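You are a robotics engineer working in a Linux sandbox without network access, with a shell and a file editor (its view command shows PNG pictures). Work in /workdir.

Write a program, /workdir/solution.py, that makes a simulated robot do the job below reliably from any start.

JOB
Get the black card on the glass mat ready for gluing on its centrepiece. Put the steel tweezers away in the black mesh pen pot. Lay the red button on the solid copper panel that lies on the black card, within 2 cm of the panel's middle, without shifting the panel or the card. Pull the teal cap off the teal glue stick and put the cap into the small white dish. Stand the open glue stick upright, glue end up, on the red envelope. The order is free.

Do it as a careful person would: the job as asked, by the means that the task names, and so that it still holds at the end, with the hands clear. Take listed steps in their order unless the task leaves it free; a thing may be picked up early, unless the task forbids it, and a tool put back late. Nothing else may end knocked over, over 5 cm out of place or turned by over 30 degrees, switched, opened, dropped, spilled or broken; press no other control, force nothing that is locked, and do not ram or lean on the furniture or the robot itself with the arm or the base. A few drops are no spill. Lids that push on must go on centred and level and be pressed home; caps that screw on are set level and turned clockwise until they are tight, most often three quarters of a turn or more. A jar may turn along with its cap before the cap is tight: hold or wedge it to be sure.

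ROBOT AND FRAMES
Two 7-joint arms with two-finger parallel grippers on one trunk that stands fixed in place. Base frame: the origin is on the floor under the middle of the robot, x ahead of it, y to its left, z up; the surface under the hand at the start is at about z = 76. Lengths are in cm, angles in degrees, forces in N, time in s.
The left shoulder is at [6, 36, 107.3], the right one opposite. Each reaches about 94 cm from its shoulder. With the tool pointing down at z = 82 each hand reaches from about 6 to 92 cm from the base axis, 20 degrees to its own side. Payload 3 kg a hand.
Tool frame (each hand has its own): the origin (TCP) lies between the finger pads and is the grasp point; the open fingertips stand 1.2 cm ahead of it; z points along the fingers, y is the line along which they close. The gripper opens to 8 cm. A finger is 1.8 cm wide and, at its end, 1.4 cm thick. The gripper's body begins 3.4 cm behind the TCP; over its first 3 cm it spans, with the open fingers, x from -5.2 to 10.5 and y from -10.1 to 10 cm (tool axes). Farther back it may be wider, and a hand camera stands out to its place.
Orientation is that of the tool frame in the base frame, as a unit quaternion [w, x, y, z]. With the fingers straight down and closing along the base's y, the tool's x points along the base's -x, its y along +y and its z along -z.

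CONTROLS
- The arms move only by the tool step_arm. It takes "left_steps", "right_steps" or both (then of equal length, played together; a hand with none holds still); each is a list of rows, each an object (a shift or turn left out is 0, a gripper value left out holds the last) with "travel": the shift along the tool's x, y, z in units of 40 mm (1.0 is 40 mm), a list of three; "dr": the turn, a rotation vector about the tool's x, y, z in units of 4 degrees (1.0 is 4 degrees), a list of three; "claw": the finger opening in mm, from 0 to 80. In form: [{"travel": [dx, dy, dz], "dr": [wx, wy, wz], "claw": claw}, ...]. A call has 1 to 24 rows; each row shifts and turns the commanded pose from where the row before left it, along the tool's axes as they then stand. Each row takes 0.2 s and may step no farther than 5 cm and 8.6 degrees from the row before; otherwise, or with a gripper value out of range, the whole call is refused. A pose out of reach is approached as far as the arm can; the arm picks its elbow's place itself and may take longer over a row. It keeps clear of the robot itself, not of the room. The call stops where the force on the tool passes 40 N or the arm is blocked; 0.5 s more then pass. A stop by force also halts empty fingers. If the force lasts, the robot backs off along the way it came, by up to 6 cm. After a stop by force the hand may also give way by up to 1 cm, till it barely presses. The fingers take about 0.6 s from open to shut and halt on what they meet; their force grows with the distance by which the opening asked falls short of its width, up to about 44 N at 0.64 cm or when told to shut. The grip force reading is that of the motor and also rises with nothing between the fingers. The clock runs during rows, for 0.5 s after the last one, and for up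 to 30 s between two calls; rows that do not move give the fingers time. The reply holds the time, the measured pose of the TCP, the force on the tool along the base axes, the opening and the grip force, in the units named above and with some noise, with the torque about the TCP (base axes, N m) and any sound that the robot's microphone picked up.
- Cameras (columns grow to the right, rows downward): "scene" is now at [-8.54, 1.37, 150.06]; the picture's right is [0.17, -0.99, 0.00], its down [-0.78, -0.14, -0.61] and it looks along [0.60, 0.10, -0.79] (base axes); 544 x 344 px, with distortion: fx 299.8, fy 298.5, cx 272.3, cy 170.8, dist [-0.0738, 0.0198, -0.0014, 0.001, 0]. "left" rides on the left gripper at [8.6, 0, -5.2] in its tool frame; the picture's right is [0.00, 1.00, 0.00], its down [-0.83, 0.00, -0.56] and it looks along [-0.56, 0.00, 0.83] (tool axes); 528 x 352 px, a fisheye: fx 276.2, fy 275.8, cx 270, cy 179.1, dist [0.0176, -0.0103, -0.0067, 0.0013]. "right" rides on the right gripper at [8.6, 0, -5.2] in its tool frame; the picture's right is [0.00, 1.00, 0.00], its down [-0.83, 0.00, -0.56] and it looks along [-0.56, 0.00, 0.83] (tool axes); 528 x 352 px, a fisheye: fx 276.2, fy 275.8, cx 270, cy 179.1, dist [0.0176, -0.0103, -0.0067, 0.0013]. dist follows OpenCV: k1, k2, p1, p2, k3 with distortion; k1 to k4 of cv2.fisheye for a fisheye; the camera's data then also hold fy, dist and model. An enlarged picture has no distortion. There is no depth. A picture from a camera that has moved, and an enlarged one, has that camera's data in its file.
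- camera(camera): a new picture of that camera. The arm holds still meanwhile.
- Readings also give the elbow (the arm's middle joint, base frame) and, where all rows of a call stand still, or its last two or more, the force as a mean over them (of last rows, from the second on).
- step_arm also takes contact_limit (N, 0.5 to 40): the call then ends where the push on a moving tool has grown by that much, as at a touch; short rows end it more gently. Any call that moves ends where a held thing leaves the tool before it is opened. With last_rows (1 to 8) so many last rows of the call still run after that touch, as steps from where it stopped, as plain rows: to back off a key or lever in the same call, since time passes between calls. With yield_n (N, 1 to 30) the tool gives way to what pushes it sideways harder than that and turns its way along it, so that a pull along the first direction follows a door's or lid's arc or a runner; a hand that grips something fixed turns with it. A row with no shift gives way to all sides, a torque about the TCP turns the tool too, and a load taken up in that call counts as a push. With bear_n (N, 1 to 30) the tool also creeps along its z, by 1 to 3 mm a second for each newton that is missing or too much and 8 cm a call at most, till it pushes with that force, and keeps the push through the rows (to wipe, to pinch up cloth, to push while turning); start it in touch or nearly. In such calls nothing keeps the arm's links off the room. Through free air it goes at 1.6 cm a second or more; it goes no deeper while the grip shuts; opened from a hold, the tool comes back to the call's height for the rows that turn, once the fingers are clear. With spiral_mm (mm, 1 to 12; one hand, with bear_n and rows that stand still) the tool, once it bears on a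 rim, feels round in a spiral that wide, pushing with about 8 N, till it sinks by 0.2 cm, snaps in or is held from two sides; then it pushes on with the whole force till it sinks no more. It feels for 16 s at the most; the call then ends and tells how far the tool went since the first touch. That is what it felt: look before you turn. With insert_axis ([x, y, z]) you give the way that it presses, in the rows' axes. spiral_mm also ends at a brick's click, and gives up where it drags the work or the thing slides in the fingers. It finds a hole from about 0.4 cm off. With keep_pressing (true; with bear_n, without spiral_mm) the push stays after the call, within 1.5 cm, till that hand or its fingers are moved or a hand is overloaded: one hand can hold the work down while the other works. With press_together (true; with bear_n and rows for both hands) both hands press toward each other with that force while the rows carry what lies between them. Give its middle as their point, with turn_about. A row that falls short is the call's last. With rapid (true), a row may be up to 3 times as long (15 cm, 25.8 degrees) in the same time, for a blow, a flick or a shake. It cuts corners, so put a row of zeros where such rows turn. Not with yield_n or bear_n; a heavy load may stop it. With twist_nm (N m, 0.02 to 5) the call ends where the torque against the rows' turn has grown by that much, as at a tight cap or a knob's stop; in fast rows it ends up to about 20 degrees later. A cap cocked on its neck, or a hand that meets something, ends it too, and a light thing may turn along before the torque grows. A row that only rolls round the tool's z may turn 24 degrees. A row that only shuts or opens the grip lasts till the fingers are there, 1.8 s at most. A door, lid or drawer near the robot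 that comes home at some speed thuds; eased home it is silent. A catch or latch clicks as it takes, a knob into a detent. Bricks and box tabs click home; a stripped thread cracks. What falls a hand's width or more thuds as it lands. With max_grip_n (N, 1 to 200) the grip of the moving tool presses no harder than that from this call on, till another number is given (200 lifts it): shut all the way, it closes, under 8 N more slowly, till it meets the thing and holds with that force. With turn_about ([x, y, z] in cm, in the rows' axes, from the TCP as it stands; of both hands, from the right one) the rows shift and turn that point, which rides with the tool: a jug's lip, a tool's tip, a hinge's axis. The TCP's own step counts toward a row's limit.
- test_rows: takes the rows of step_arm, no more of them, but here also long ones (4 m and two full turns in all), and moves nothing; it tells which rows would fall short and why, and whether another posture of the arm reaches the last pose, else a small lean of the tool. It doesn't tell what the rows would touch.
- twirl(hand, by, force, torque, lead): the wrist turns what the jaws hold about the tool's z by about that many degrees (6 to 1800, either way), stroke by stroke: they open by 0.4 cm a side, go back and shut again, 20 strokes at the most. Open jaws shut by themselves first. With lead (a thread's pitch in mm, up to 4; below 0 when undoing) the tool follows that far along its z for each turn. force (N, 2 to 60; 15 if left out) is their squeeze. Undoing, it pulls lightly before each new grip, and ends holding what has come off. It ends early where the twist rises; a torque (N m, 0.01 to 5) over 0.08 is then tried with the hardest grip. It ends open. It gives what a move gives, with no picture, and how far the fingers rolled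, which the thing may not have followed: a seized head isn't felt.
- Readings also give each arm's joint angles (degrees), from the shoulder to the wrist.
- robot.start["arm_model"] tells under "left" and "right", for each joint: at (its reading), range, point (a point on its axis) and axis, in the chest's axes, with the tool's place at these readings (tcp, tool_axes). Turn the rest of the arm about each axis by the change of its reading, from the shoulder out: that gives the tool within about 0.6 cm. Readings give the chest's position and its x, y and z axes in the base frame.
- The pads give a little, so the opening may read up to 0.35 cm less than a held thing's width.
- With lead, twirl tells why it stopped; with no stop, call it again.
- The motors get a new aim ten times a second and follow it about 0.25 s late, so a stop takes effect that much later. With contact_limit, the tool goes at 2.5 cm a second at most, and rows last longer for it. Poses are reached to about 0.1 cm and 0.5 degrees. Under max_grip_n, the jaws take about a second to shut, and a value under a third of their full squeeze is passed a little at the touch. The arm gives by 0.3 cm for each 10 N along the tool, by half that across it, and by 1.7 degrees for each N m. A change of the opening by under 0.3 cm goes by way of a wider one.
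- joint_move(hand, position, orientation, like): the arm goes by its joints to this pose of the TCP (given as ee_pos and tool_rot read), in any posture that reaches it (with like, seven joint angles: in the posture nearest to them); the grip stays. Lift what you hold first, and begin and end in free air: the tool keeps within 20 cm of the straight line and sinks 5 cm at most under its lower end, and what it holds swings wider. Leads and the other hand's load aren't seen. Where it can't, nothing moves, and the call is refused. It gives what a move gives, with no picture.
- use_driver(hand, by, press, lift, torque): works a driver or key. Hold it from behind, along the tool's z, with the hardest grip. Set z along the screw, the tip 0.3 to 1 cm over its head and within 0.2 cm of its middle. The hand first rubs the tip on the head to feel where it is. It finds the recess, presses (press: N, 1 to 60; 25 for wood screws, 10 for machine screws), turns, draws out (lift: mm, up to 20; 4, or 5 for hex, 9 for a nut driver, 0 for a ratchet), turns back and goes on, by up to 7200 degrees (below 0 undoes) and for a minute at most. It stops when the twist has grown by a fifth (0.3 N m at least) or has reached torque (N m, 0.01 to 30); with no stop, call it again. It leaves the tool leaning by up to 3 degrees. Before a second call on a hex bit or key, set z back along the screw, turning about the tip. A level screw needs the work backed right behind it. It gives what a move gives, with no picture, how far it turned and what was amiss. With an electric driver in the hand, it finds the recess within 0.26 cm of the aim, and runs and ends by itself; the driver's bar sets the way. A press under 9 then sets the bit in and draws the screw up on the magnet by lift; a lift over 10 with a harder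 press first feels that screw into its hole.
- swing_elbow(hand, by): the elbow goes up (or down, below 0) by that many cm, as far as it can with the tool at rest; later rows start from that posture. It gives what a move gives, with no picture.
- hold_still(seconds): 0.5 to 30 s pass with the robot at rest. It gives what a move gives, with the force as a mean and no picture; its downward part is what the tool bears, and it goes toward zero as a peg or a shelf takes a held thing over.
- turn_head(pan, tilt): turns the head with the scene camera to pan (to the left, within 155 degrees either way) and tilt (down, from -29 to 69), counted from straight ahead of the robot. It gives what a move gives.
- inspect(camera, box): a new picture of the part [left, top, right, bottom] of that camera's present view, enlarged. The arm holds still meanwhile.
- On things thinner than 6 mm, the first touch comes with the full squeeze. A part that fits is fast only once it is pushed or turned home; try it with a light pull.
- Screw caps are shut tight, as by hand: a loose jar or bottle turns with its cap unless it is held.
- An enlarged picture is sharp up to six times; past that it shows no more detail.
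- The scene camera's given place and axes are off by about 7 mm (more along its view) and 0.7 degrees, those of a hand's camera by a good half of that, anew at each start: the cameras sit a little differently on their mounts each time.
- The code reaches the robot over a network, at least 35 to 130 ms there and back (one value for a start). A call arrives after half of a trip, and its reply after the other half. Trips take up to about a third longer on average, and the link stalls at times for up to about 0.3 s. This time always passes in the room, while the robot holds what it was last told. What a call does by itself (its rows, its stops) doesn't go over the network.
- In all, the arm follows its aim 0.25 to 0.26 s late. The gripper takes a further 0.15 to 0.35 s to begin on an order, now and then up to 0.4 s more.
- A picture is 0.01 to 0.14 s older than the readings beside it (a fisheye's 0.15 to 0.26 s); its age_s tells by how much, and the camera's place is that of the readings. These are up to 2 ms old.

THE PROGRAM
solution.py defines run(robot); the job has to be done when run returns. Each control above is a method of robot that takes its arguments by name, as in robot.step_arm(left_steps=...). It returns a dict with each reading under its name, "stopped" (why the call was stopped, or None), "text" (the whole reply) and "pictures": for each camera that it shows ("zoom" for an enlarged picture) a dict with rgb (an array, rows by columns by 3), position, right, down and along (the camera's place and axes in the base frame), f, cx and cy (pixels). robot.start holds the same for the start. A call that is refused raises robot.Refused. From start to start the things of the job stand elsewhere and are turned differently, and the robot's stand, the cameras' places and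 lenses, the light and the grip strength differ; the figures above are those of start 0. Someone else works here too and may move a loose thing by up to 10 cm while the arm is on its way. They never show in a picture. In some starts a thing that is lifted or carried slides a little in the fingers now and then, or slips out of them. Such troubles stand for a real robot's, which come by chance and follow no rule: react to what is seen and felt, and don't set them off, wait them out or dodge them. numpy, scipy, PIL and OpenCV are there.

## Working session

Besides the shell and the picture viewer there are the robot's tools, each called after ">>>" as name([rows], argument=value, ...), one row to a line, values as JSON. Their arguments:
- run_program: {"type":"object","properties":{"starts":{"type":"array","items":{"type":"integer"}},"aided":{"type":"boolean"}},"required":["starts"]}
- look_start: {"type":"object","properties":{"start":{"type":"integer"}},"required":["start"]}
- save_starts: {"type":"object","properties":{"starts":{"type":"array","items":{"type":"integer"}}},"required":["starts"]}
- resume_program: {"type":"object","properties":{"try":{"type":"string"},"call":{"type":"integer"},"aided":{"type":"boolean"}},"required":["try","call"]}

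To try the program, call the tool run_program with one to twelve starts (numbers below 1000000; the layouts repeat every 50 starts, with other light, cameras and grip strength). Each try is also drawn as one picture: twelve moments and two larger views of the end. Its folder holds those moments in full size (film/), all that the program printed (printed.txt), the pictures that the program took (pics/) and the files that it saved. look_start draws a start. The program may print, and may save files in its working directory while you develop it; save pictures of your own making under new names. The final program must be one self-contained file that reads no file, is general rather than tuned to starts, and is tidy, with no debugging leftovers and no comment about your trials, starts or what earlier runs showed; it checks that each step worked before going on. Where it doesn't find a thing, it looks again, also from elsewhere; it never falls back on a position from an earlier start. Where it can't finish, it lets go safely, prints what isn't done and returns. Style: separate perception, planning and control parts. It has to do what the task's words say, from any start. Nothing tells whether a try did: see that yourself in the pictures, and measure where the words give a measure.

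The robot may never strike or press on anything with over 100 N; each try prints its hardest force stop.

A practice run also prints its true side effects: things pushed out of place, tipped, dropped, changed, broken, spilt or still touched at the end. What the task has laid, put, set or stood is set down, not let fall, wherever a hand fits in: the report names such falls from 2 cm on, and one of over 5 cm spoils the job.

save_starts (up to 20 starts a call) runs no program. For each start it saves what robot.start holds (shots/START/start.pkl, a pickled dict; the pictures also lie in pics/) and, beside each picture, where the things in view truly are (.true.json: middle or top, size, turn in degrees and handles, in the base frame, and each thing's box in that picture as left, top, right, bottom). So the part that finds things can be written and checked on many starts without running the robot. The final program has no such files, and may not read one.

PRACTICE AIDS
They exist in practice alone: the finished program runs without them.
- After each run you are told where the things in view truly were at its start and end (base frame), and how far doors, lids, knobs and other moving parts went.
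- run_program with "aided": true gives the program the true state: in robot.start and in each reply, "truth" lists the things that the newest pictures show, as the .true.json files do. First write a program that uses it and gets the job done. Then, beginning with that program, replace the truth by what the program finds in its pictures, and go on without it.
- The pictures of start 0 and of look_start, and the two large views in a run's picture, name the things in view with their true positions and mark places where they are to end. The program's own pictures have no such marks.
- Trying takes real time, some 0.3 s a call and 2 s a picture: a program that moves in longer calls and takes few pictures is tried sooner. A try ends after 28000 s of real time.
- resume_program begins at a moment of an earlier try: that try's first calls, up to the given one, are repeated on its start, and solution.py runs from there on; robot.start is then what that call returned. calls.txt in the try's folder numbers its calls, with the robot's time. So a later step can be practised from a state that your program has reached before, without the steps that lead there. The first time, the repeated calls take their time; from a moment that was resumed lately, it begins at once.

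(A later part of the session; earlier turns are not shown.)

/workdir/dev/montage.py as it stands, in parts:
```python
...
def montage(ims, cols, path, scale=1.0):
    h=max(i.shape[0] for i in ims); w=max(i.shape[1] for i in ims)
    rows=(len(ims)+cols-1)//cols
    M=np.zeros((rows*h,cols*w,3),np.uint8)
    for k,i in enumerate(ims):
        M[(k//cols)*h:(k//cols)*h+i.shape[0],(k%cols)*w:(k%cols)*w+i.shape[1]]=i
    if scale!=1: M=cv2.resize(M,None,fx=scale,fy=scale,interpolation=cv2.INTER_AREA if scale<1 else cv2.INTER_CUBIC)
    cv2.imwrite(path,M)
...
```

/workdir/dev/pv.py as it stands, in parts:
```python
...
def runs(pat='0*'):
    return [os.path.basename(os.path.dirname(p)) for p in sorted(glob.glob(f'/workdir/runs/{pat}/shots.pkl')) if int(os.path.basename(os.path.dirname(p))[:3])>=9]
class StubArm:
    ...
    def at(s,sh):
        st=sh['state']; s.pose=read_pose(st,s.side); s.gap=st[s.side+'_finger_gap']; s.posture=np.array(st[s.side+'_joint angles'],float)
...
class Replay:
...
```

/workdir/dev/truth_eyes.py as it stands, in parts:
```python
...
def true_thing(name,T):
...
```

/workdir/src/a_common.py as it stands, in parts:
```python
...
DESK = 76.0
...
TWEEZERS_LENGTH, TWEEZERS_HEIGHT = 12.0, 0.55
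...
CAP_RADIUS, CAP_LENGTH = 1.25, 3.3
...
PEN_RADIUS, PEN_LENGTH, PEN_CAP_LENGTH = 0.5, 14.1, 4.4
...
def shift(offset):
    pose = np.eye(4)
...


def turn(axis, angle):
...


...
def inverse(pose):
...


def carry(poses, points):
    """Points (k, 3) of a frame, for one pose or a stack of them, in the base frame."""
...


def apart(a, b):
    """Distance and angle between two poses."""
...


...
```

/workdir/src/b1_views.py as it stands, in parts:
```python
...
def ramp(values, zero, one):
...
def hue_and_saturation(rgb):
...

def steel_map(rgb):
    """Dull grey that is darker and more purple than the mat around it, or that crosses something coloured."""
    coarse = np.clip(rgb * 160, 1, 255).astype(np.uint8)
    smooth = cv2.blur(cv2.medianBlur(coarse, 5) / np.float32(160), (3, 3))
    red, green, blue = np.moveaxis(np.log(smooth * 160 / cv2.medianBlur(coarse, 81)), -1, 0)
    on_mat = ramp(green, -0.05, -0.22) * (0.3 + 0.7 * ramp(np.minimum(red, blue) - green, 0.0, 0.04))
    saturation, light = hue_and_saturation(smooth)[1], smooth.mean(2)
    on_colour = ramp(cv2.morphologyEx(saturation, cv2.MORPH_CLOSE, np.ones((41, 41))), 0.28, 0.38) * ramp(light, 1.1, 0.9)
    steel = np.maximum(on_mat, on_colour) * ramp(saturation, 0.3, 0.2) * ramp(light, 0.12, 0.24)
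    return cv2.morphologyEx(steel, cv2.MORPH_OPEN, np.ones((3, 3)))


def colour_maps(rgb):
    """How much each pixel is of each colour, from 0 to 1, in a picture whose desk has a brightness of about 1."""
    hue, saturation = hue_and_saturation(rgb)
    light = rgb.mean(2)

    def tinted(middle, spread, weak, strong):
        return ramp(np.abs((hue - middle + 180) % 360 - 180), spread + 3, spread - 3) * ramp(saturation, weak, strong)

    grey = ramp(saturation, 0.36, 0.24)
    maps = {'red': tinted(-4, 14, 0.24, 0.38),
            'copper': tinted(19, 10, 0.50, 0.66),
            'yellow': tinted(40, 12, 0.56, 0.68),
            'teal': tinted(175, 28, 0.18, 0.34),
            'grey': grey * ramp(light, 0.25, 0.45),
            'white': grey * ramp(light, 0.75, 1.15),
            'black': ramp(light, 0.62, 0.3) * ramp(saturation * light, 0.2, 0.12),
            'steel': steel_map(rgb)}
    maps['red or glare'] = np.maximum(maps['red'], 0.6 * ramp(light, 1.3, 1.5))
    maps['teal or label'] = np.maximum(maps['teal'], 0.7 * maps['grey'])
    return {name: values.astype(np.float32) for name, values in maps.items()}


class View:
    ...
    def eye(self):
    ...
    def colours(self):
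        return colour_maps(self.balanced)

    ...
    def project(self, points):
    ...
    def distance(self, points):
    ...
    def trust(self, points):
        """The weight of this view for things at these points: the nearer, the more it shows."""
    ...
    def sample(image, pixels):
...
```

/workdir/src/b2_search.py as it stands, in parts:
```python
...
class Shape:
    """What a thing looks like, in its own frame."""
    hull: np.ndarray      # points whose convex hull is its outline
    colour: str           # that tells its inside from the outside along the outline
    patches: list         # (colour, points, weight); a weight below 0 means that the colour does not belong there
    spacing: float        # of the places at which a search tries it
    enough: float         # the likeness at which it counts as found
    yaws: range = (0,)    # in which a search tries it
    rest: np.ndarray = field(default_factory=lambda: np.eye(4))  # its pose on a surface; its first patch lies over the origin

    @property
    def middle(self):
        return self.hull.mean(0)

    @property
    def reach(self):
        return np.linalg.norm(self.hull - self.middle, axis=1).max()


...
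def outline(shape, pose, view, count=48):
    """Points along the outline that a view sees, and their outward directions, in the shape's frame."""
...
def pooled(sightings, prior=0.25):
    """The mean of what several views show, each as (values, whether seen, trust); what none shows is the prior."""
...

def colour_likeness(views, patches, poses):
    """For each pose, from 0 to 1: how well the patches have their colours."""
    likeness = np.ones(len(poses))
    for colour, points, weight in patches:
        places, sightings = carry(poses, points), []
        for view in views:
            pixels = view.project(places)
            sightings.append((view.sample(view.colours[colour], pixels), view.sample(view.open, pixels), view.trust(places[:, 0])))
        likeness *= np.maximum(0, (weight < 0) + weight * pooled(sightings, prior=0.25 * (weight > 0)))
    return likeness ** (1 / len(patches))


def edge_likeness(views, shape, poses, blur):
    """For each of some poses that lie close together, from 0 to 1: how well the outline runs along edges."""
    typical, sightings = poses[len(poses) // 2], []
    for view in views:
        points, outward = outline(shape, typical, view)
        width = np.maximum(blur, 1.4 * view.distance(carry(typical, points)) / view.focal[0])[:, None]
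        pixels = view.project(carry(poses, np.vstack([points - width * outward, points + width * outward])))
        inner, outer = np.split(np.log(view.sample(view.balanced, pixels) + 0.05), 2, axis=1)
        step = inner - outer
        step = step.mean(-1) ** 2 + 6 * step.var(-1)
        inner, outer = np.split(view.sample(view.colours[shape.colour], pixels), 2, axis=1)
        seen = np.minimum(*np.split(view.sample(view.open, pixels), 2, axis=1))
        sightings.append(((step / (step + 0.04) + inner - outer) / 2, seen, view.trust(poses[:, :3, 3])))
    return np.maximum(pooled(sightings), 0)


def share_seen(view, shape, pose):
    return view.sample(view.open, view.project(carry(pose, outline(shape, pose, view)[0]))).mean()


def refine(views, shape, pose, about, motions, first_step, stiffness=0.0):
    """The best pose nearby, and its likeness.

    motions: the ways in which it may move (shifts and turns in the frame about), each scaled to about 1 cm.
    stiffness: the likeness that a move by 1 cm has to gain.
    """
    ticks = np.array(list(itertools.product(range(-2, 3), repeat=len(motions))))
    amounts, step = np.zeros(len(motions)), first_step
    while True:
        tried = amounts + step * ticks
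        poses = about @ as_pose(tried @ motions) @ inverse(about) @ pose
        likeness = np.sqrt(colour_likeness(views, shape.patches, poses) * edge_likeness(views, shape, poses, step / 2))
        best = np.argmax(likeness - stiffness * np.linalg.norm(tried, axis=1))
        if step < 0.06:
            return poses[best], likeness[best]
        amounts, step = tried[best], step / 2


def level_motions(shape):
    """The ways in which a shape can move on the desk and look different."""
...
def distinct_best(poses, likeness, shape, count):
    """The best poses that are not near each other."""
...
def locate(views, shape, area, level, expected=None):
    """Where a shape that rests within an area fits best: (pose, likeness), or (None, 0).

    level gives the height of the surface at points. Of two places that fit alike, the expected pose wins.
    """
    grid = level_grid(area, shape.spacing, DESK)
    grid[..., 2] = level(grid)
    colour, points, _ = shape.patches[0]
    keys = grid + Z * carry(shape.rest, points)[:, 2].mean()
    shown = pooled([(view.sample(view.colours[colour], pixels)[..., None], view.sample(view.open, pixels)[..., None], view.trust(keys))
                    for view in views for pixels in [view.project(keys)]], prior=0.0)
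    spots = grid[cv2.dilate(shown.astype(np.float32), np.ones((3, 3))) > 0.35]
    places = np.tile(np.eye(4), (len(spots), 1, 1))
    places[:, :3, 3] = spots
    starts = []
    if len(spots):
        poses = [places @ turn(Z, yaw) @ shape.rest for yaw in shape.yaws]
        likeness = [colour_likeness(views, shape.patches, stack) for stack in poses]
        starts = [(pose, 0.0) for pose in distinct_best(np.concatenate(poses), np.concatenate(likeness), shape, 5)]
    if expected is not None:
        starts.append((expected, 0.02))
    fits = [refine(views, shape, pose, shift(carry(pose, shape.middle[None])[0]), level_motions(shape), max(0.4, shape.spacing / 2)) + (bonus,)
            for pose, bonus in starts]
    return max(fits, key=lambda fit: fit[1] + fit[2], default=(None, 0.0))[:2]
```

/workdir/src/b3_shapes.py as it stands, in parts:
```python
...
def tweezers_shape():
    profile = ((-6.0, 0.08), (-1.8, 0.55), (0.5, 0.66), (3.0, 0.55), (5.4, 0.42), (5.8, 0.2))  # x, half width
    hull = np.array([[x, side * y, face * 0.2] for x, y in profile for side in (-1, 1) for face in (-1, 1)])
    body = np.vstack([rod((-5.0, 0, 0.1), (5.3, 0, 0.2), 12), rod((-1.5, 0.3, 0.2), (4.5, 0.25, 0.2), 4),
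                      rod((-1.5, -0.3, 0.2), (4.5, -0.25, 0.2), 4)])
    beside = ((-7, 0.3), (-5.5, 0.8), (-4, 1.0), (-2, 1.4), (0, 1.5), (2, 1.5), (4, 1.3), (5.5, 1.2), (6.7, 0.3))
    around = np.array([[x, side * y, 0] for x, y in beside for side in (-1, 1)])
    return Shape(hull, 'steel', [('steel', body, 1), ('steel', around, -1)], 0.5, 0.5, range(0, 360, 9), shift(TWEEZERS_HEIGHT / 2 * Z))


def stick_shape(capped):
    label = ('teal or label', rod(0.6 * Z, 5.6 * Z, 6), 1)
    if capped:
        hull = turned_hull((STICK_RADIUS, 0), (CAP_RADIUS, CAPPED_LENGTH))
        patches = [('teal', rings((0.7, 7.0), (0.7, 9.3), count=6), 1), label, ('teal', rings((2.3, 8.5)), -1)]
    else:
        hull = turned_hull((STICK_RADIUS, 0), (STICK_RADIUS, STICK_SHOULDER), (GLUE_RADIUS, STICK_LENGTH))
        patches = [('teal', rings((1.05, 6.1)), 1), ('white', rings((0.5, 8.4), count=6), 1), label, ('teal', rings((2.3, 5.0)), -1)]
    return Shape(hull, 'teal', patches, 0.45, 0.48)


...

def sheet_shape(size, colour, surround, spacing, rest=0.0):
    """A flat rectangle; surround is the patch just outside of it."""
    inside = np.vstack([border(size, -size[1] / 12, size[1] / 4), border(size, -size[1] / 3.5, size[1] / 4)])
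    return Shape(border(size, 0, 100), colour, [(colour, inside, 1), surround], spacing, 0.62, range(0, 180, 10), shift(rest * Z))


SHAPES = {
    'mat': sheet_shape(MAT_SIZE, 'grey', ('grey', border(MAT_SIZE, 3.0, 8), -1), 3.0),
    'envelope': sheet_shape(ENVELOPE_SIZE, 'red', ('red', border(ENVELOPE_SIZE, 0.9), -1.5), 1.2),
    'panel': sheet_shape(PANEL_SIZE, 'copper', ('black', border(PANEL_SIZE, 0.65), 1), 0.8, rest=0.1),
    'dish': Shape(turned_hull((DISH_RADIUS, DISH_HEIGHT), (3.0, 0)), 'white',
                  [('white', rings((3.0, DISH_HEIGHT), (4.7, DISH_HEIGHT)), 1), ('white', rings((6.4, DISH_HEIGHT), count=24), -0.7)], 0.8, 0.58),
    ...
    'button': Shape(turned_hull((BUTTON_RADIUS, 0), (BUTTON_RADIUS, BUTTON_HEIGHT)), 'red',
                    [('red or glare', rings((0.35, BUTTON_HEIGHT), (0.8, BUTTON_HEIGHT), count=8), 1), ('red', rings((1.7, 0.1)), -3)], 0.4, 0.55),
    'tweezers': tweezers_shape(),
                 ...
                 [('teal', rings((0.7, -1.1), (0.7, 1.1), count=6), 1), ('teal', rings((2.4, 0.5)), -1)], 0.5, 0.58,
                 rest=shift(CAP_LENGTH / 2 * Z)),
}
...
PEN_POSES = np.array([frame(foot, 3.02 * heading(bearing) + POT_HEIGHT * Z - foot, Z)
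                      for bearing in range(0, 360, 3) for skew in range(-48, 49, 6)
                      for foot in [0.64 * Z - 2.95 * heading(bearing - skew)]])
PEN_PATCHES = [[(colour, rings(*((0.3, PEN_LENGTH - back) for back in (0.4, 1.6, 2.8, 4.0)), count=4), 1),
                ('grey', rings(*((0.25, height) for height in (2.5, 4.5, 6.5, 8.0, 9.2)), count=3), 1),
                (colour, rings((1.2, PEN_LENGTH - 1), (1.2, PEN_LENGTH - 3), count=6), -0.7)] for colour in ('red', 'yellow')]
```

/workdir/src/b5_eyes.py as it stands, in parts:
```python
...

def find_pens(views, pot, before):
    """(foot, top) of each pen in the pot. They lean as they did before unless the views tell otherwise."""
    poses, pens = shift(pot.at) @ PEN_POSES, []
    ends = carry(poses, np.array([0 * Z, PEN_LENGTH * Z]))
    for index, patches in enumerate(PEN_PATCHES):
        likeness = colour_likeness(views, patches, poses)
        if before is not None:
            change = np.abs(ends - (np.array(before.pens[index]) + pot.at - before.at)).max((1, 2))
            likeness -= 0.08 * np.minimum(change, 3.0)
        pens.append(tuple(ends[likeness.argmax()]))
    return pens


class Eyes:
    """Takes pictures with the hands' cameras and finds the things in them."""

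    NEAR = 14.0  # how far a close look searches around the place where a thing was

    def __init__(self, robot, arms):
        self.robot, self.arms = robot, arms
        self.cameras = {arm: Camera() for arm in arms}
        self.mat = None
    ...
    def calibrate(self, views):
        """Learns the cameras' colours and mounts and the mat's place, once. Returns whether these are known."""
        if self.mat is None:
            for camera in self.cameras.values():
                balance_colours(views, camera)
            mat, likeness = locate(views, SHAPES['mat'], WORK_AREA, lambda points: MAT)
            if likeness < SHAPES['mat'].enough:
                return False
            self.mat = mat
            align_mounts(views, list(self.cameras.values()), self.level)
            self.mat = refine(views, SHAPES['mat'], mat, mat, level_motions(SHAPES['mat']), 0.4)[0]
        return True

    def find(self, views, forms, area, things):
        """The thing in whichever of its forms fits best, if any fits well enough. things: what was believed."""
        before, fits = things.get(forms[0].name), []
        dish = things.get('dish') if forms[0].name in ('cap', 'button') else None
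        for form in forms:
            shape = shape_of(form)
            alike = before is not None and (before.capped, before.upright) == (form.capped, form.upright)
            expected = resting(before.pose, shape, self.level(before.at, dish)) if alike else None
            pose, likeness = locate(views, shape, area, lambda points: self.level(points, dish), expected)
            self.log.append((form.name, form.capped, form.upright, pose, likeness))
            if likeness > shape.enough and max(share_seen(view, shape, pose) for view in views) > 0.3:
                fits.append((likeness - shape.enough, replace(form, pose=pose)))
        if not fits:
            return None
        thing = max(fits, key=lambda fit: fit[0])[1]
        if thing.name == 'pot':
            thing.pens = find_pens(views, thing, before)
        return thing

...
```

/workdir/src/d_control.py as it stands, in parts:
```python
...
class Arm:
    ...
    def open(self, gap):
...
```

```bash
cd /workdir && rm -f runs/*/cal.pkl && python3 - <<'E'
p='src/b2_search.py'; s=open(p).read()
s=s.replace("shape, poses, step / 2))","shape, poses, 0.7 * step))")
open(p,'w').write(s)
p='src/b3_shapes.py'; s=open(p).read()
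s=s.replace("def sheet_shape(size, colour, surround, spacing, rest=0.0):","def sheet_shape(size, colour, surround, spacing, enough, rest=0.0):").replace("spacing, 0.62, range","spacing, enough, range")
s=s.replace("-1), 3.0),","-1), 3.0, 0.45),").replace("-1.5), 1.2),","-1.5), 1.2, 0.62),").replace("0.8, rest=0.1)","0.8, 0.6, rest=0.1)")
open(p,'w').write(s)
p='src/b5_eyes.py'; s=open(p).read()
s=s.replace("level_motions(SHAPES['mat']), 0.4)","level_motions(SHAPES['mat']), 0.8)")
open(p,'w').write(s)
E
dev/py dev/t15.py '0*'
```

```text
009_start0 19 tweezers found e 13.98 a 126 dz -0.5 L 0.73 pens 0.0 []
009_start0 20 tweezers_near MISSED e 19.45 a 108 dz -0.0 L 0.46 pens 0.0 []
009_start0 24 pot_near MISSED e 0.14 a 0 dz 0.0 L 0.51 pens 0.0 []
009_start1 11 tweezers_near found e 23.79 a 78 dz -0.0 L 0.67 pens 0.0 []
009_start1 15 pot_near found e 0.29 a 0 dz 0.0 L 0.65 pens 9.2 []
009_start2 10 tweezers found e 14.10 a 126 dz -0.5 L 0.81 pens 0.0 []
009_start2 11 tweezers_near MISSED e 10.91 a 168 dz -0.0 L 0.46 pens 0.0 []
009_start2 22 envelope_near found e 3.34 a 0 dz 0.0 L 0.77 pens 0.0 []
009_start3 12 tweezers found e 14.06 a 126 dz -0.5 L 0.80 pens 0.0 []
009_start3 13 tweezers_near MISSED e 14.70 a 57 dz -0.5 L 0.74 pens 0.0 []
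010_start10 12 tweezers_near found e 21.37 a 120 dz -0.0 L 0.55 pens 0.0 []
010_start10 16 pot_near found e 0.20 a 0 dz 0.0 L 0.76 pens 2.1 []
010_start14 8 panel found e 0.23 a 0 dz 0.1 L 0.77 pens 0.0 [('stick', array([-1. , -1.3,  0. ]))]
010_start14 10 button found e 0.14 a 0 dz -0.1 L 0.92 pens 0.0 [('stick', array([-1. , -1.3,  0. ]))]
010_start14 12 tweezers_near MISSED e 0.31 a 180 dz -0.0 L 0.36 pens 0.0 []
010_start18 11 tweezers found e 0.50 a 0 dz -0.0 L 0.60 pens 0.0 []
010_start18 12 tweezers_near MISSED e 16.20 a 115 dz -0.5 L 0.59 pens 0.0 []
010_start21 11 panel_near found e 0.47 a 0 dz 0.1 L 0.76 pens 0.0 []
010_start21 12 button found e 0.17 a 0 dz -0.1 L 0.92 pens 0.0 [('stick', array([-0.95, -3.1 ,  0.  ]))]
010_start21 13 tweezers found e 13.98 a 127 dz -0.5 L 0.80 pens 0.0 []
010_start21 14 tweezers_near found e 23.19 a 96 dz -0.0 L 0.58 pens 0.0 []
010_start21 18 pot_near found e 0.33 a 0 dz 0.0 L 0.61 pens 1.5 []
010_start24 11 tweezers found e 13.97 a 126 dz -0.5 L 0.81 pens 0.0 []
010_start24 12 tweezers_near MISSED e 9.24 a 176 dz -0.0 L 0.40 pens 0.0 []
010_start24 26 dish_near MISSED e 0.20 a 0 dz 0.0 L 0.57 pens 0.0 []
010_start28 13 tweezers found e 0.58 a 1 dz -0.0 L 0.61 pens 0.0 []
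010_start28 14 tweezers_near MISSED e 0.32 a 178 dz -0.0 L 0.39 pens 0.0 []
010_start4 11 tweezers found e 13.89 a 126 dz -0.5 L 0.77 pens 0.0 []
010_start4 12 tweezers_near found e 14.14 a 63 dz -0.5 L 0.72 pens 0.0 []
010_start4 14 tweezers_near found e 15.89 a 150 dz -0.5 L 0.62 pens 0.0 []
010_start4 18 pot_near found e 0.11 a 0 dz 0.0 L 0.72 pens 1.1 []
button           28 err [0.12 0.18 0.22] ang 0.0 L [0.74 0.76 0.85] pens 0.0 t 0.3
button_near      13 err [0.16 0.38 0.4 ] ang 0.0 L [0.67 0.68 0.73] pens 0.0 t 0.3
cap              10 err [0.14 0.15 0.15] ang 0.0 L [0.7  0.73 0.75] pens 0.0 t 0.3
dish             10 err [0.11 0.24 0.25] ang 0.0 L [0.76 0.8  0.82] pens 0.0 t 0.4
dish_near        10 err [0.11 0.2  0.2 ] ang 0.0 L [0.57 0.66 0.73] pens 0.0 t 0.3
envelope         10 err [0.13 0.2  0.22] ang 0.0 L [0.88 0.9  0.92] pens 0.0 t 0.5
envelope_near    10 err [0.14 0.55 3.34] ang 0.0 L [0.77 0.86 0.9 ] pens 0.0 t 0.5
panel            12 err [0.13 0.21 0.23] ang 0.0 L [0.73 0.77 0.81] pens 0.0 t 0.5
panel_near       12 err [0.1  0.28 0.47] ang 0.0 L [0.67 0.71 0.75] pens 0.0 t 0.4
pot              11 err [0.1  0.19 0.2 ] ang 0.0 L [0.61 0.69 0.73] pens 0.3 t 0.3
pot_near         11 err [0.26 0.33 0.37] ang 0.0 L [0.51 0.61 0.67] pens 9.2 t 0.3
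stick            11 err [0.17 0.26 0.26] ang 0.0 L [0.72 0.73 0.74] pens 0.0 t 0.3
stick_near       11 err [0.13 0.23 0.32] ang 0.0 L [0.67 0.67 0.69] pens 0.0 t 0.3
stick_open_near  10 err [0.12 0.17 0.2 ] ang 0.0 L [0.56 0.59 0.62] pens 0.0 t 0.3
tweezers         12 err [ 7.23 14.05 14.1 ] ang 127.4 L [0.56 0.58 0.69] pens 0.0 t 0.5
tweezers_near    12 err [15.3  23.01 23.79] ang 179.6 L [0.36 0.4  0.57] pens 0.0 t 0.4
```

View /workdir/view/a.png

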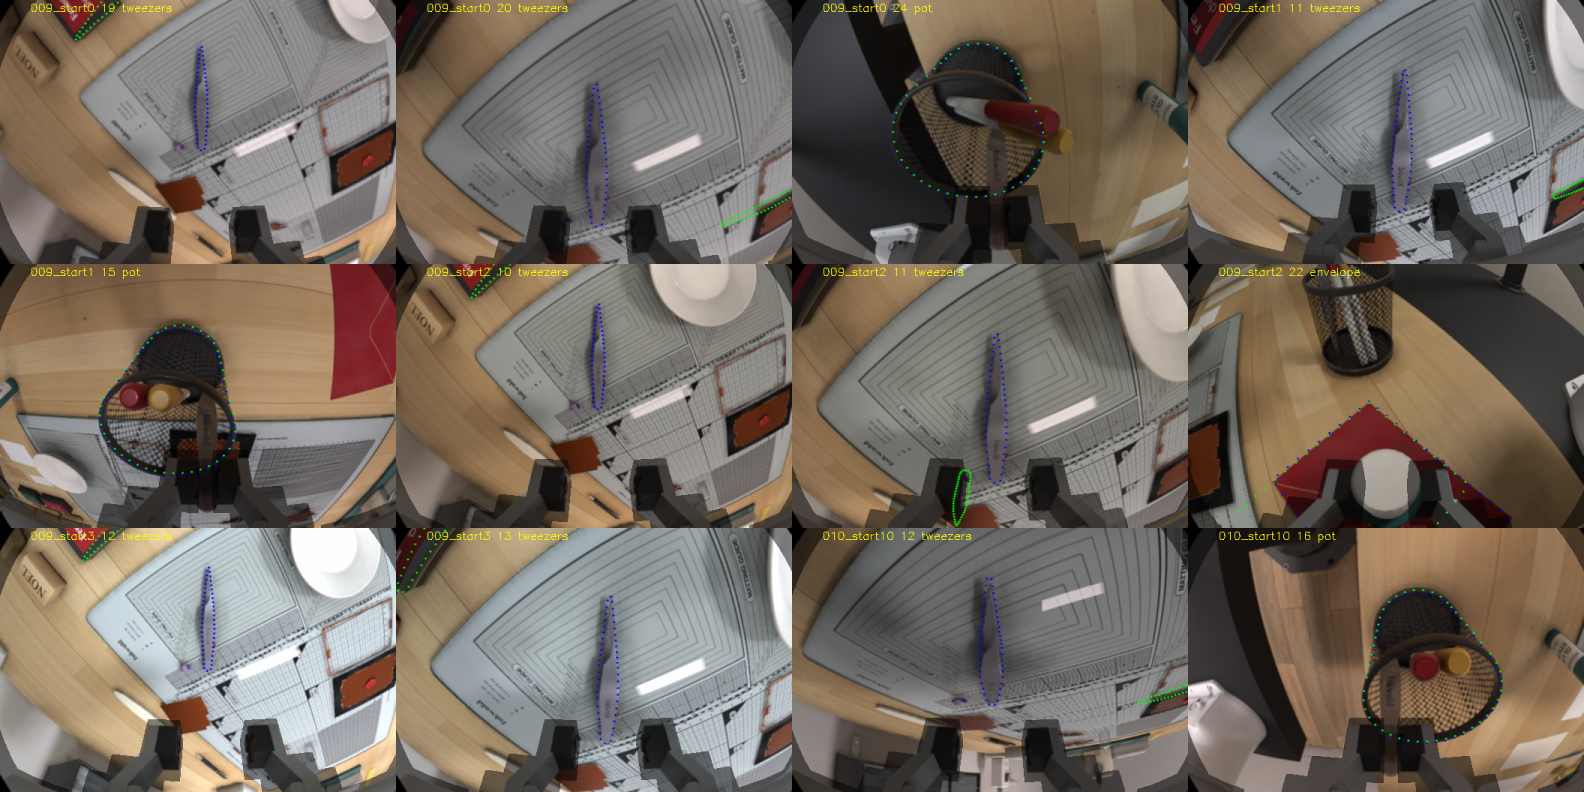

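```bash
cd /workdir && python3 - <<'E'
p='src/b1_views.py'; s=open(p).read()
a=s.index('def steel_map'); b=s.index('def colour_maps')
s=s[:a]+'''def steel_map(rgb, scale):
    """Dull grey that is darker and more purple than the mat around it, or that crosses something coloured."""
    def odd(length):
        return int(length * scale) | 1

    coarse = np.clip(rgb * 160, 1, 255).astype(np.uint8)
    smooth = cv2.blur(cv2.medianBlur(coarse, odd(0.4)) / np.float32(160), (3, 3))
    red, green, blue = np.moveaxis(np.log(smooth * 160 / cv2.medianBlur(coarse, odd(8.0))), -1, 0)
    on_mat = ramp(green, 0.0, -0.18) * (0.2 + 0.8 * ramp(np.minimum(red, blue) - green, 0.0, 0.04))
    saturation, light = hue_and_saturation(smooth)[1], smooth.mean(2)
    on_colour = ramp(cv2.morphologyEx(saturation, cv2.MORPH_CLOSE, np.ones((odd(2.5),) * 2)), 0.28, 0.38) * ramp(light, 1.1, 0.9)
    steel = np.maximum(on_mat, on_colour) * ramp(saturation, 0.3, 0.2) * ramp(light, 0.12, 0.24)
    return cv2.morphologyEx(steel, cv2.MORPH_OPEN, np.ones((3, 3)))


'''+s[b:]
s=s.replace("def colour_maps(rgb):\n    \"\"\"How much each pixel is of each colour, from 0 to 1, in a picture whose desk has a brightness of about 1.\"\"\"","def colour_maps(rgb, scale):\n    \"\"\"How much each pixel is of each colour, from 0 to 1.\n\n    The desk has a brightness of about 1 in the picture, and about scale pixels to a cm.\n    \"\"\"")
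s=s.replace("steel_map(rgb)}","steel_map(rgb, scale)}").replace("colour_maps(self.balanced)","colour_maps(self.balanced, self.focal[0] / np.clip(self.eye[2] - DESK, 11, 30))")
open(p,'w').write(s)
p='src/b2_search.py'; s=open(p).read()
s=s.replace('''def share_seen(view, shape, pose):
    return view.sample(view.open, view.project(carry(pose, outline(shape, pose, view)[0]))).mean()


''','')
a=s.index('def colour_likeness'); b=s.index('def edge_likeness')
s=s[:a]+'''def colour_likeness(views, patches, poses, least_seen=0.5):
    """For each pose, from 0 to 1: how well the patches have their colours, if that share of them is in view."""
    likeness, shares = np.ones(len(poses)), []
    for colour, points, weight in patches:
        places, sightings = carry(poses, points), []
        for view in views:
            pixels = view.project(places)
            sightings.append((view.sample(view.colours[colour], pixels), view.sample(view.open, pixels), view.trust(places[:, 0])))
        likeness *= np.maximum(0, (weight < 0) + weight * pooled(sightings, prior=0.25 * (weight > 0)))
        shares.append(np.minimum(1, sum(seen * trust[:, None] for _, seen, trust in sightings) / 0.15).mean(1))
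    return likeness ** (1 / len(patches)) * np.minimum(1, np.mean(shares, 0) / least_seen) ** 2


'''+s[b:]
s=s.replace("colour_likeness(views, shape.patches, poses) * edge","colour_likeness(views, shape.patches, poses, shape.least_seen) * edge").replace("colour_likeness(views, shape.patches, stack)","colour_likeness(views, shape.patches, stack, shape.least_seen)")
s=s.replace('''    @property
    def middle(self):''','''    least_seen: float = 0.4  # the share of it that has to be in view

    @property
    def middle(self):''').replace("over the origin\n\n    least_seen","over the origin\n    least_seen")
a=s.index("    starts = []\n")
s=s[:a]+'''    starts = [] if expected is None else [expected]
    if len(spots):
        poses = [places @ turn(Z, yaw) @ shape.rest for yaw in shape.yaws]
        likeness = [colour_likeness(views, shape.patches, stack, shape.least_seen) for stack in poses]
        starts += distinct_best(np.concatenate(poses), np.concatenate(likeness), shape, 6)
    fits = [(None, 0.0)]
    for start in starts:
        about = shift(carry(start, shape.middle[None])[0])
        pose, likeness = refine(views, shape, start, about, level_motions(shape), max(0.4, shape.spacing / 2))
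        fits.append((pose, likeness + 0.08 * (start is expected and apart(pose, start)[0] < 0.8)))
    return max(fits, key=lambda fit: fit[1])
'''
s=s.replace("Of two places that fit alike, the expected pose wins.","The expected pose gets the benefit of the doubt.")
open(p,'w').write(s)
p='src/b3_shapes.py'; s=open(p).read()
s=s.replace("shift(TWEEZERS_HEIGHT / 2 * Z))","shift(TWEEZERS_HEIGHT / 2 * Z), 0.85)").replace("return Shape(hull, 'teal', patches, 0.45, 0.48)","return Shape(hull, 'teal', patches, 0.45, 0.48, least_seen=0.85)")
s=s.replace("-3)], 0.4, 0.55)","-3)], 0.4, 0.55, least_seen=0.8)").replace("rest=shift(CAP_LENGTH / 2 * Z))","rest=shift(CAP_LENGTH / 2 * Z), least_seen=0.8)")
open(p,'w').write(s)
p='src/b5_eyes.py'; s=open(p).read()
s=s.replace(" and max(share_seen(view, shape, pose) for view in views) > 0.3:",":")
a=s.index('def find_pens'); b=s.index('class Eyes')
s=s[:a]+'''def find_pens(views, pot, before):
    """(foot, top) of each pen in the pot. They lean as they did before unless the views tell otherwise."""
    poses, pens = shift(pot.at) @ PEN_POSES, []
    ends = carry(poses, np.array([0 * Z, PEN_LENGTH * Z]))
    for index, patches in enumerate(PEN_PATCHES):
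        likeness = colour_likeness(views, patches, poses)
        pen = ends[likeness.argmax()]
        if before is not None:
            same = np.array(before.pens[index]) + pot.at - before.at
            near = np.abs(ends - same).max((1, 2)) < 0.7
            if likeness.max() < 0.6 or colour_likeness(views, patches[:1], poses[near]).max() > 0.6:
                pen = same
        pens.append(tuple(pen))
    return pens


'''+s[b:]
open(p,'w').write(s)
E
rm runs/*/cal.pkl; dev/py dev/t15.py '0*'
```

```text
009_start0 24 pot_near MISSED e 0.14 a 0 dz 0.0 L 0.51 pens 0.0 []
009_start2 11 tweezers_near found e 0.55 a 0 dz -0.0 L 0.59 pens 0.0 []
009_start2 22 envelope_near found e 3.34 a 0 dz 0.0 L 0.77 pens 0.0 []
010_start10 11 tweezers found e 0.52 a 0 dz -0.0 L 0.67 pens 0.0 []
010_start14 10 button found e 0.14 a 0 dz -0.1 L 0.92 pens 0.0 [('stick', array([-1.05, -1.45,  0.  ]))]
010_start14 11 tweezers found e 0.55 a 0 dz -0.0 L 0.70 pens 0.0 []
010_start18 11 tweezers found e 0.50 a 0 dz -0.0 L 0.63 pens 0.0 []
010_start18 12 tweezers_near found e 0.57 a 0 dz -0.0 L 0.60 pens 0.0 []
010_start21 11 panel_near found e 0.47 a 0 dz 0.1 L 0.76 pens 0.0 []
010_start21 13 tweezers found e 0.62 a 1 dz -0.0 L 0.62 pens 0.0 []
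010_start21 14 tweezers_near found e 0.59 a 0 dz -0.0 L 0.58 pens 0.0 []
010_start28 13 tweezers found e 0.58 a 0 dz -0.0 L 0.63 pens 0.0 []
010_start4 11 tweezers found e 0.48 a 1 dz -0.0 L 0.61 pens 0.0 []
010_start4 13 tweezers found e 0.49 a 1 dz -0.0 L 0.58 pens 0.0 []
010_start4 14 tweezers_near found e 0.53 a 0 dz -0.0 L 0.55 pens 0.0 []
button           28 err [0.12 0.18 0.44] ang 0.0 L [0.69 0.75 0.86] pens 0.0 t 0.3
button_near      13 err [0.16 0.38 0.4 ] ang 0.0 L [0.67 0.72 0.76] pens 0.0 t 0.3
cap              10 err [0.14 0.15 0.15] ang 0.0 L [0.7  0.73 0.76] pens 0.0 t 0.3
dish             10 err [0.11 0.24 0.25] ang 0.0 L [0.76 0.8  0.83] pens 0.0 t 0.3
dish_near        10 err [0.11 0.2  0.2 ] ang 0.0 L [0.65 0.67 0.74] pens 0.0 t 0.3
envelope         10 err [0.13 0.2  0.22] ang 0.0 L [0.89 0.9  0.93] pens 0.0 t 0.5
envelope_near    10 err [0.13 0.53 3.34] ang 0.0 L [0.77 0.8  0.91] pens 0.0 t 0.5
panel            12 err [0.13 0.21 0.23] ang 0.0 L [0.73 0.77 0.83] pens 0.0 t 0.4
panel_near       12 err [0.1  0.28 0.47] ang 0.0 L [0.71 0.73 0.75] pens 0.0 t 0.4
pot              11 err [0.1  0.19 0.2 ] ang 0.0 L [0.61 0.69 0.73] pens 0.2 t 0.2
pot_near         11 err [0.26 0.33 0.37] ang 0.0 L [0.51 0.61 0.67] pens 0.3 t 0.2
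stick            11 err [0.17 0.26 0.26] ang 0.0 L [0.72 0.74 0.76] pens 0.0 t 0.2
stick_near       11 err [0.13 0.23 0.32] ang 0.0 L [0.67 0.68 0.71] pens 0.0 t 0.2
stick_open_near  10 err [0.12 0.17 0.2 ] ang 0.0 L [0.6  0.6  0.64] pens 0.0 t 0.3
tweezers         12 err [0.48 0.58 0.62] ang 0.6 L [0.58 0.61 0.65] pens 0.0 t 0.4
tweezers_near    12 err [0.42 0.57 0.59] ang 0.5 L [0.55 0.58 0.59] pens 0.0 t 0.4
```

```bash
cd /workdir && cat > dev/t17.py <<'E'
from pv import *
A={0:[],1:[]}; Ms={0:[],1:[]}; S=SHAPES['tweezers']
for r in runs():
    R=Replay(r)
    for i,sh in enumerate(R.shots):
        t=true_thing('tweezers',sh['truth'])
        if t is None or sh['loads'] or t.at[2]>77.5: continue
        v=R.view(i); d=v.distance(t.at)
        if d>24: continue
        g=np.stack(np.broadcast_arrays(np.arange(-8,8,0.02),np.arange(-2,2,0.02)[:,None],0.1),-1)
        px=v.project(carry(t.pose,g.reshape(-1,3)).reshape(g.shape)); im=v.sample(v.balanced,px); A[int(d>17)].append(im/np.median(im,(0,1))); Ms[int(d>17)].append(v.sample(v.colours['steel'],px))
        pose,l=refine([v],S,t.pose,t.pose,level_motions(S),0.4); fl=refine([v],S,t.pose@turn(Z,180),t.pose,level_motions(S),0.4)[1]
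        print(r,round(d),(inverse(t.pose)@pose)[:2,3],round(l,2),'flipped',round(fl,2),[colour_likeness([v],[p],pose[None])[0].round(2) for p in S.patches],edge_likeness([v],S,pose[None],0),t.at[2])
ims=[]
for k in A:
    for im in ((np.mean(A[k],0)-0.4)*330,np.dstack([np.mean(Ms[k],0)]*3)*255):
        im=np.clip(im,0,255).astype(np.uint8)[...,::-1].copy()
        for x in range(-7,8): cv2.line(im,((x+8)*50,0),((x+8)*50,12),(0,0,255)); cv2.putText(im,str(x),((x+8)*50,24),0,0.4,(0,0,255))
        for p in S.hull: cv2.circle(im,(int((p[0]+8)*50),int((p[1]+2)*50)),2,(0,255,0),-1)
        ims.append(im)
montage(ims,2,'view/a.png')
E
dev/py dev/t17.py | sed 's/np.float64//g'
```

```text
009_start0 21 [0.35 0.05] 0.59 flipped 0.54 [(0.91), (0.95)] [0.38] 76.8
009_start0 13 [0.1 0.1] 0.56 flipped 0.48 [(0.83), (0.94)] [0.35] 76.8
009_start1 22 [0.4 0. ] 0.62 flipped 0.56 [(0.88), (0.94)] [0.43] 76.8
009_start1 14 [0.35 0.  ] 0.61 flipped 0.56 [(0.87), (0.93)] [0.41] 76.8
009_start2 21 [0.45 0.05] 0.64 flipped 0.56 [(0.9), (0.95)] [0.45] 76.8
009_start2 13 [0.5 0.1] 0.59 flipped 0.54 [(0.88), (0.92)] [0.39] 76.8
009_start3 22 [0.4 0.1] 0.62 flipped 0.55 [(0.87), (0.95)] [0.42] 76.8
009_start3 13 [0.3 0.1] 0.59 flipped 0.49 [(0.9), (0.93)] [0.38] 76.8
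010_start10 18 [0.5  0.05] 0.67 flipped 0.62 [(0.95), (0.93)] [0.47] 76.8
010_start10 12 [ 0.3 -0. ] 0.56 flipped 0.51 [(0.88), (0.95)] [0.35] 76.8
010_start14 19 [0.55 0.1 ] 0.62 flipped 0.56 [(0.93), (0.94)] [0.41] 76.8
010_start14 12 [0.15 0.05] 0.57 flipped 0.47 [(0.93), (0.96)] [0.35] 76.8
010_start18 22 [0.3  0.05] 0.62 flipped 0.57 [(0.86), (0.95)] [0.42] 76.8
010_start18 13 [0.5  0.05] 0.59 flipped 0.56 [(0.88), (0.92)] [0.39] 76.8
010_start21 22 [0.6  0.15] 0.62 flipped 0.54 [(0.9), (0.95)] [0.42] 76.8
010_start21 13 [0.45 0.2 ] 0.58 flipped 0.54 [(0.93), (0.92)] [0.36] 76.8
010_start24 21 [0.45 0.05] 0.62 flipped 0.56 [(0.89), (0.94)] [0.42] 76.8
010_start24 12 [0.3  0.05] 0.55 flipped 0.49 [(0.89), (0.94)] [0.33] 76.8
010_start28 21 [0.25 0.05] 0.62 flipped 0.57 [(0.87), (0.95)] [0.43] 76.8
010_start28 13 [0.1  0.05] 0.58 flipped 0.51 [(0.93), (0.94)] [0.36] 76.8
010_start4 22 [0.5 0.1] 0.61 flipped 0.55 [(0.9), (0.95)] [0.41] 76.8
010_start4 12 [0. 0.] 0.49 flipped 0.46 [(0.8), (0.94)] [0.28] 76.8
010_start4 22 [0.45 0.05] 0.58 flipped 0.53 [(0.84), (0.95)] [0.38] 76.8
010_start4 13 [0.5  0.05] 0.56 flipped 0.49 [(0.88), (0.93)] [0.34] 76.8
```

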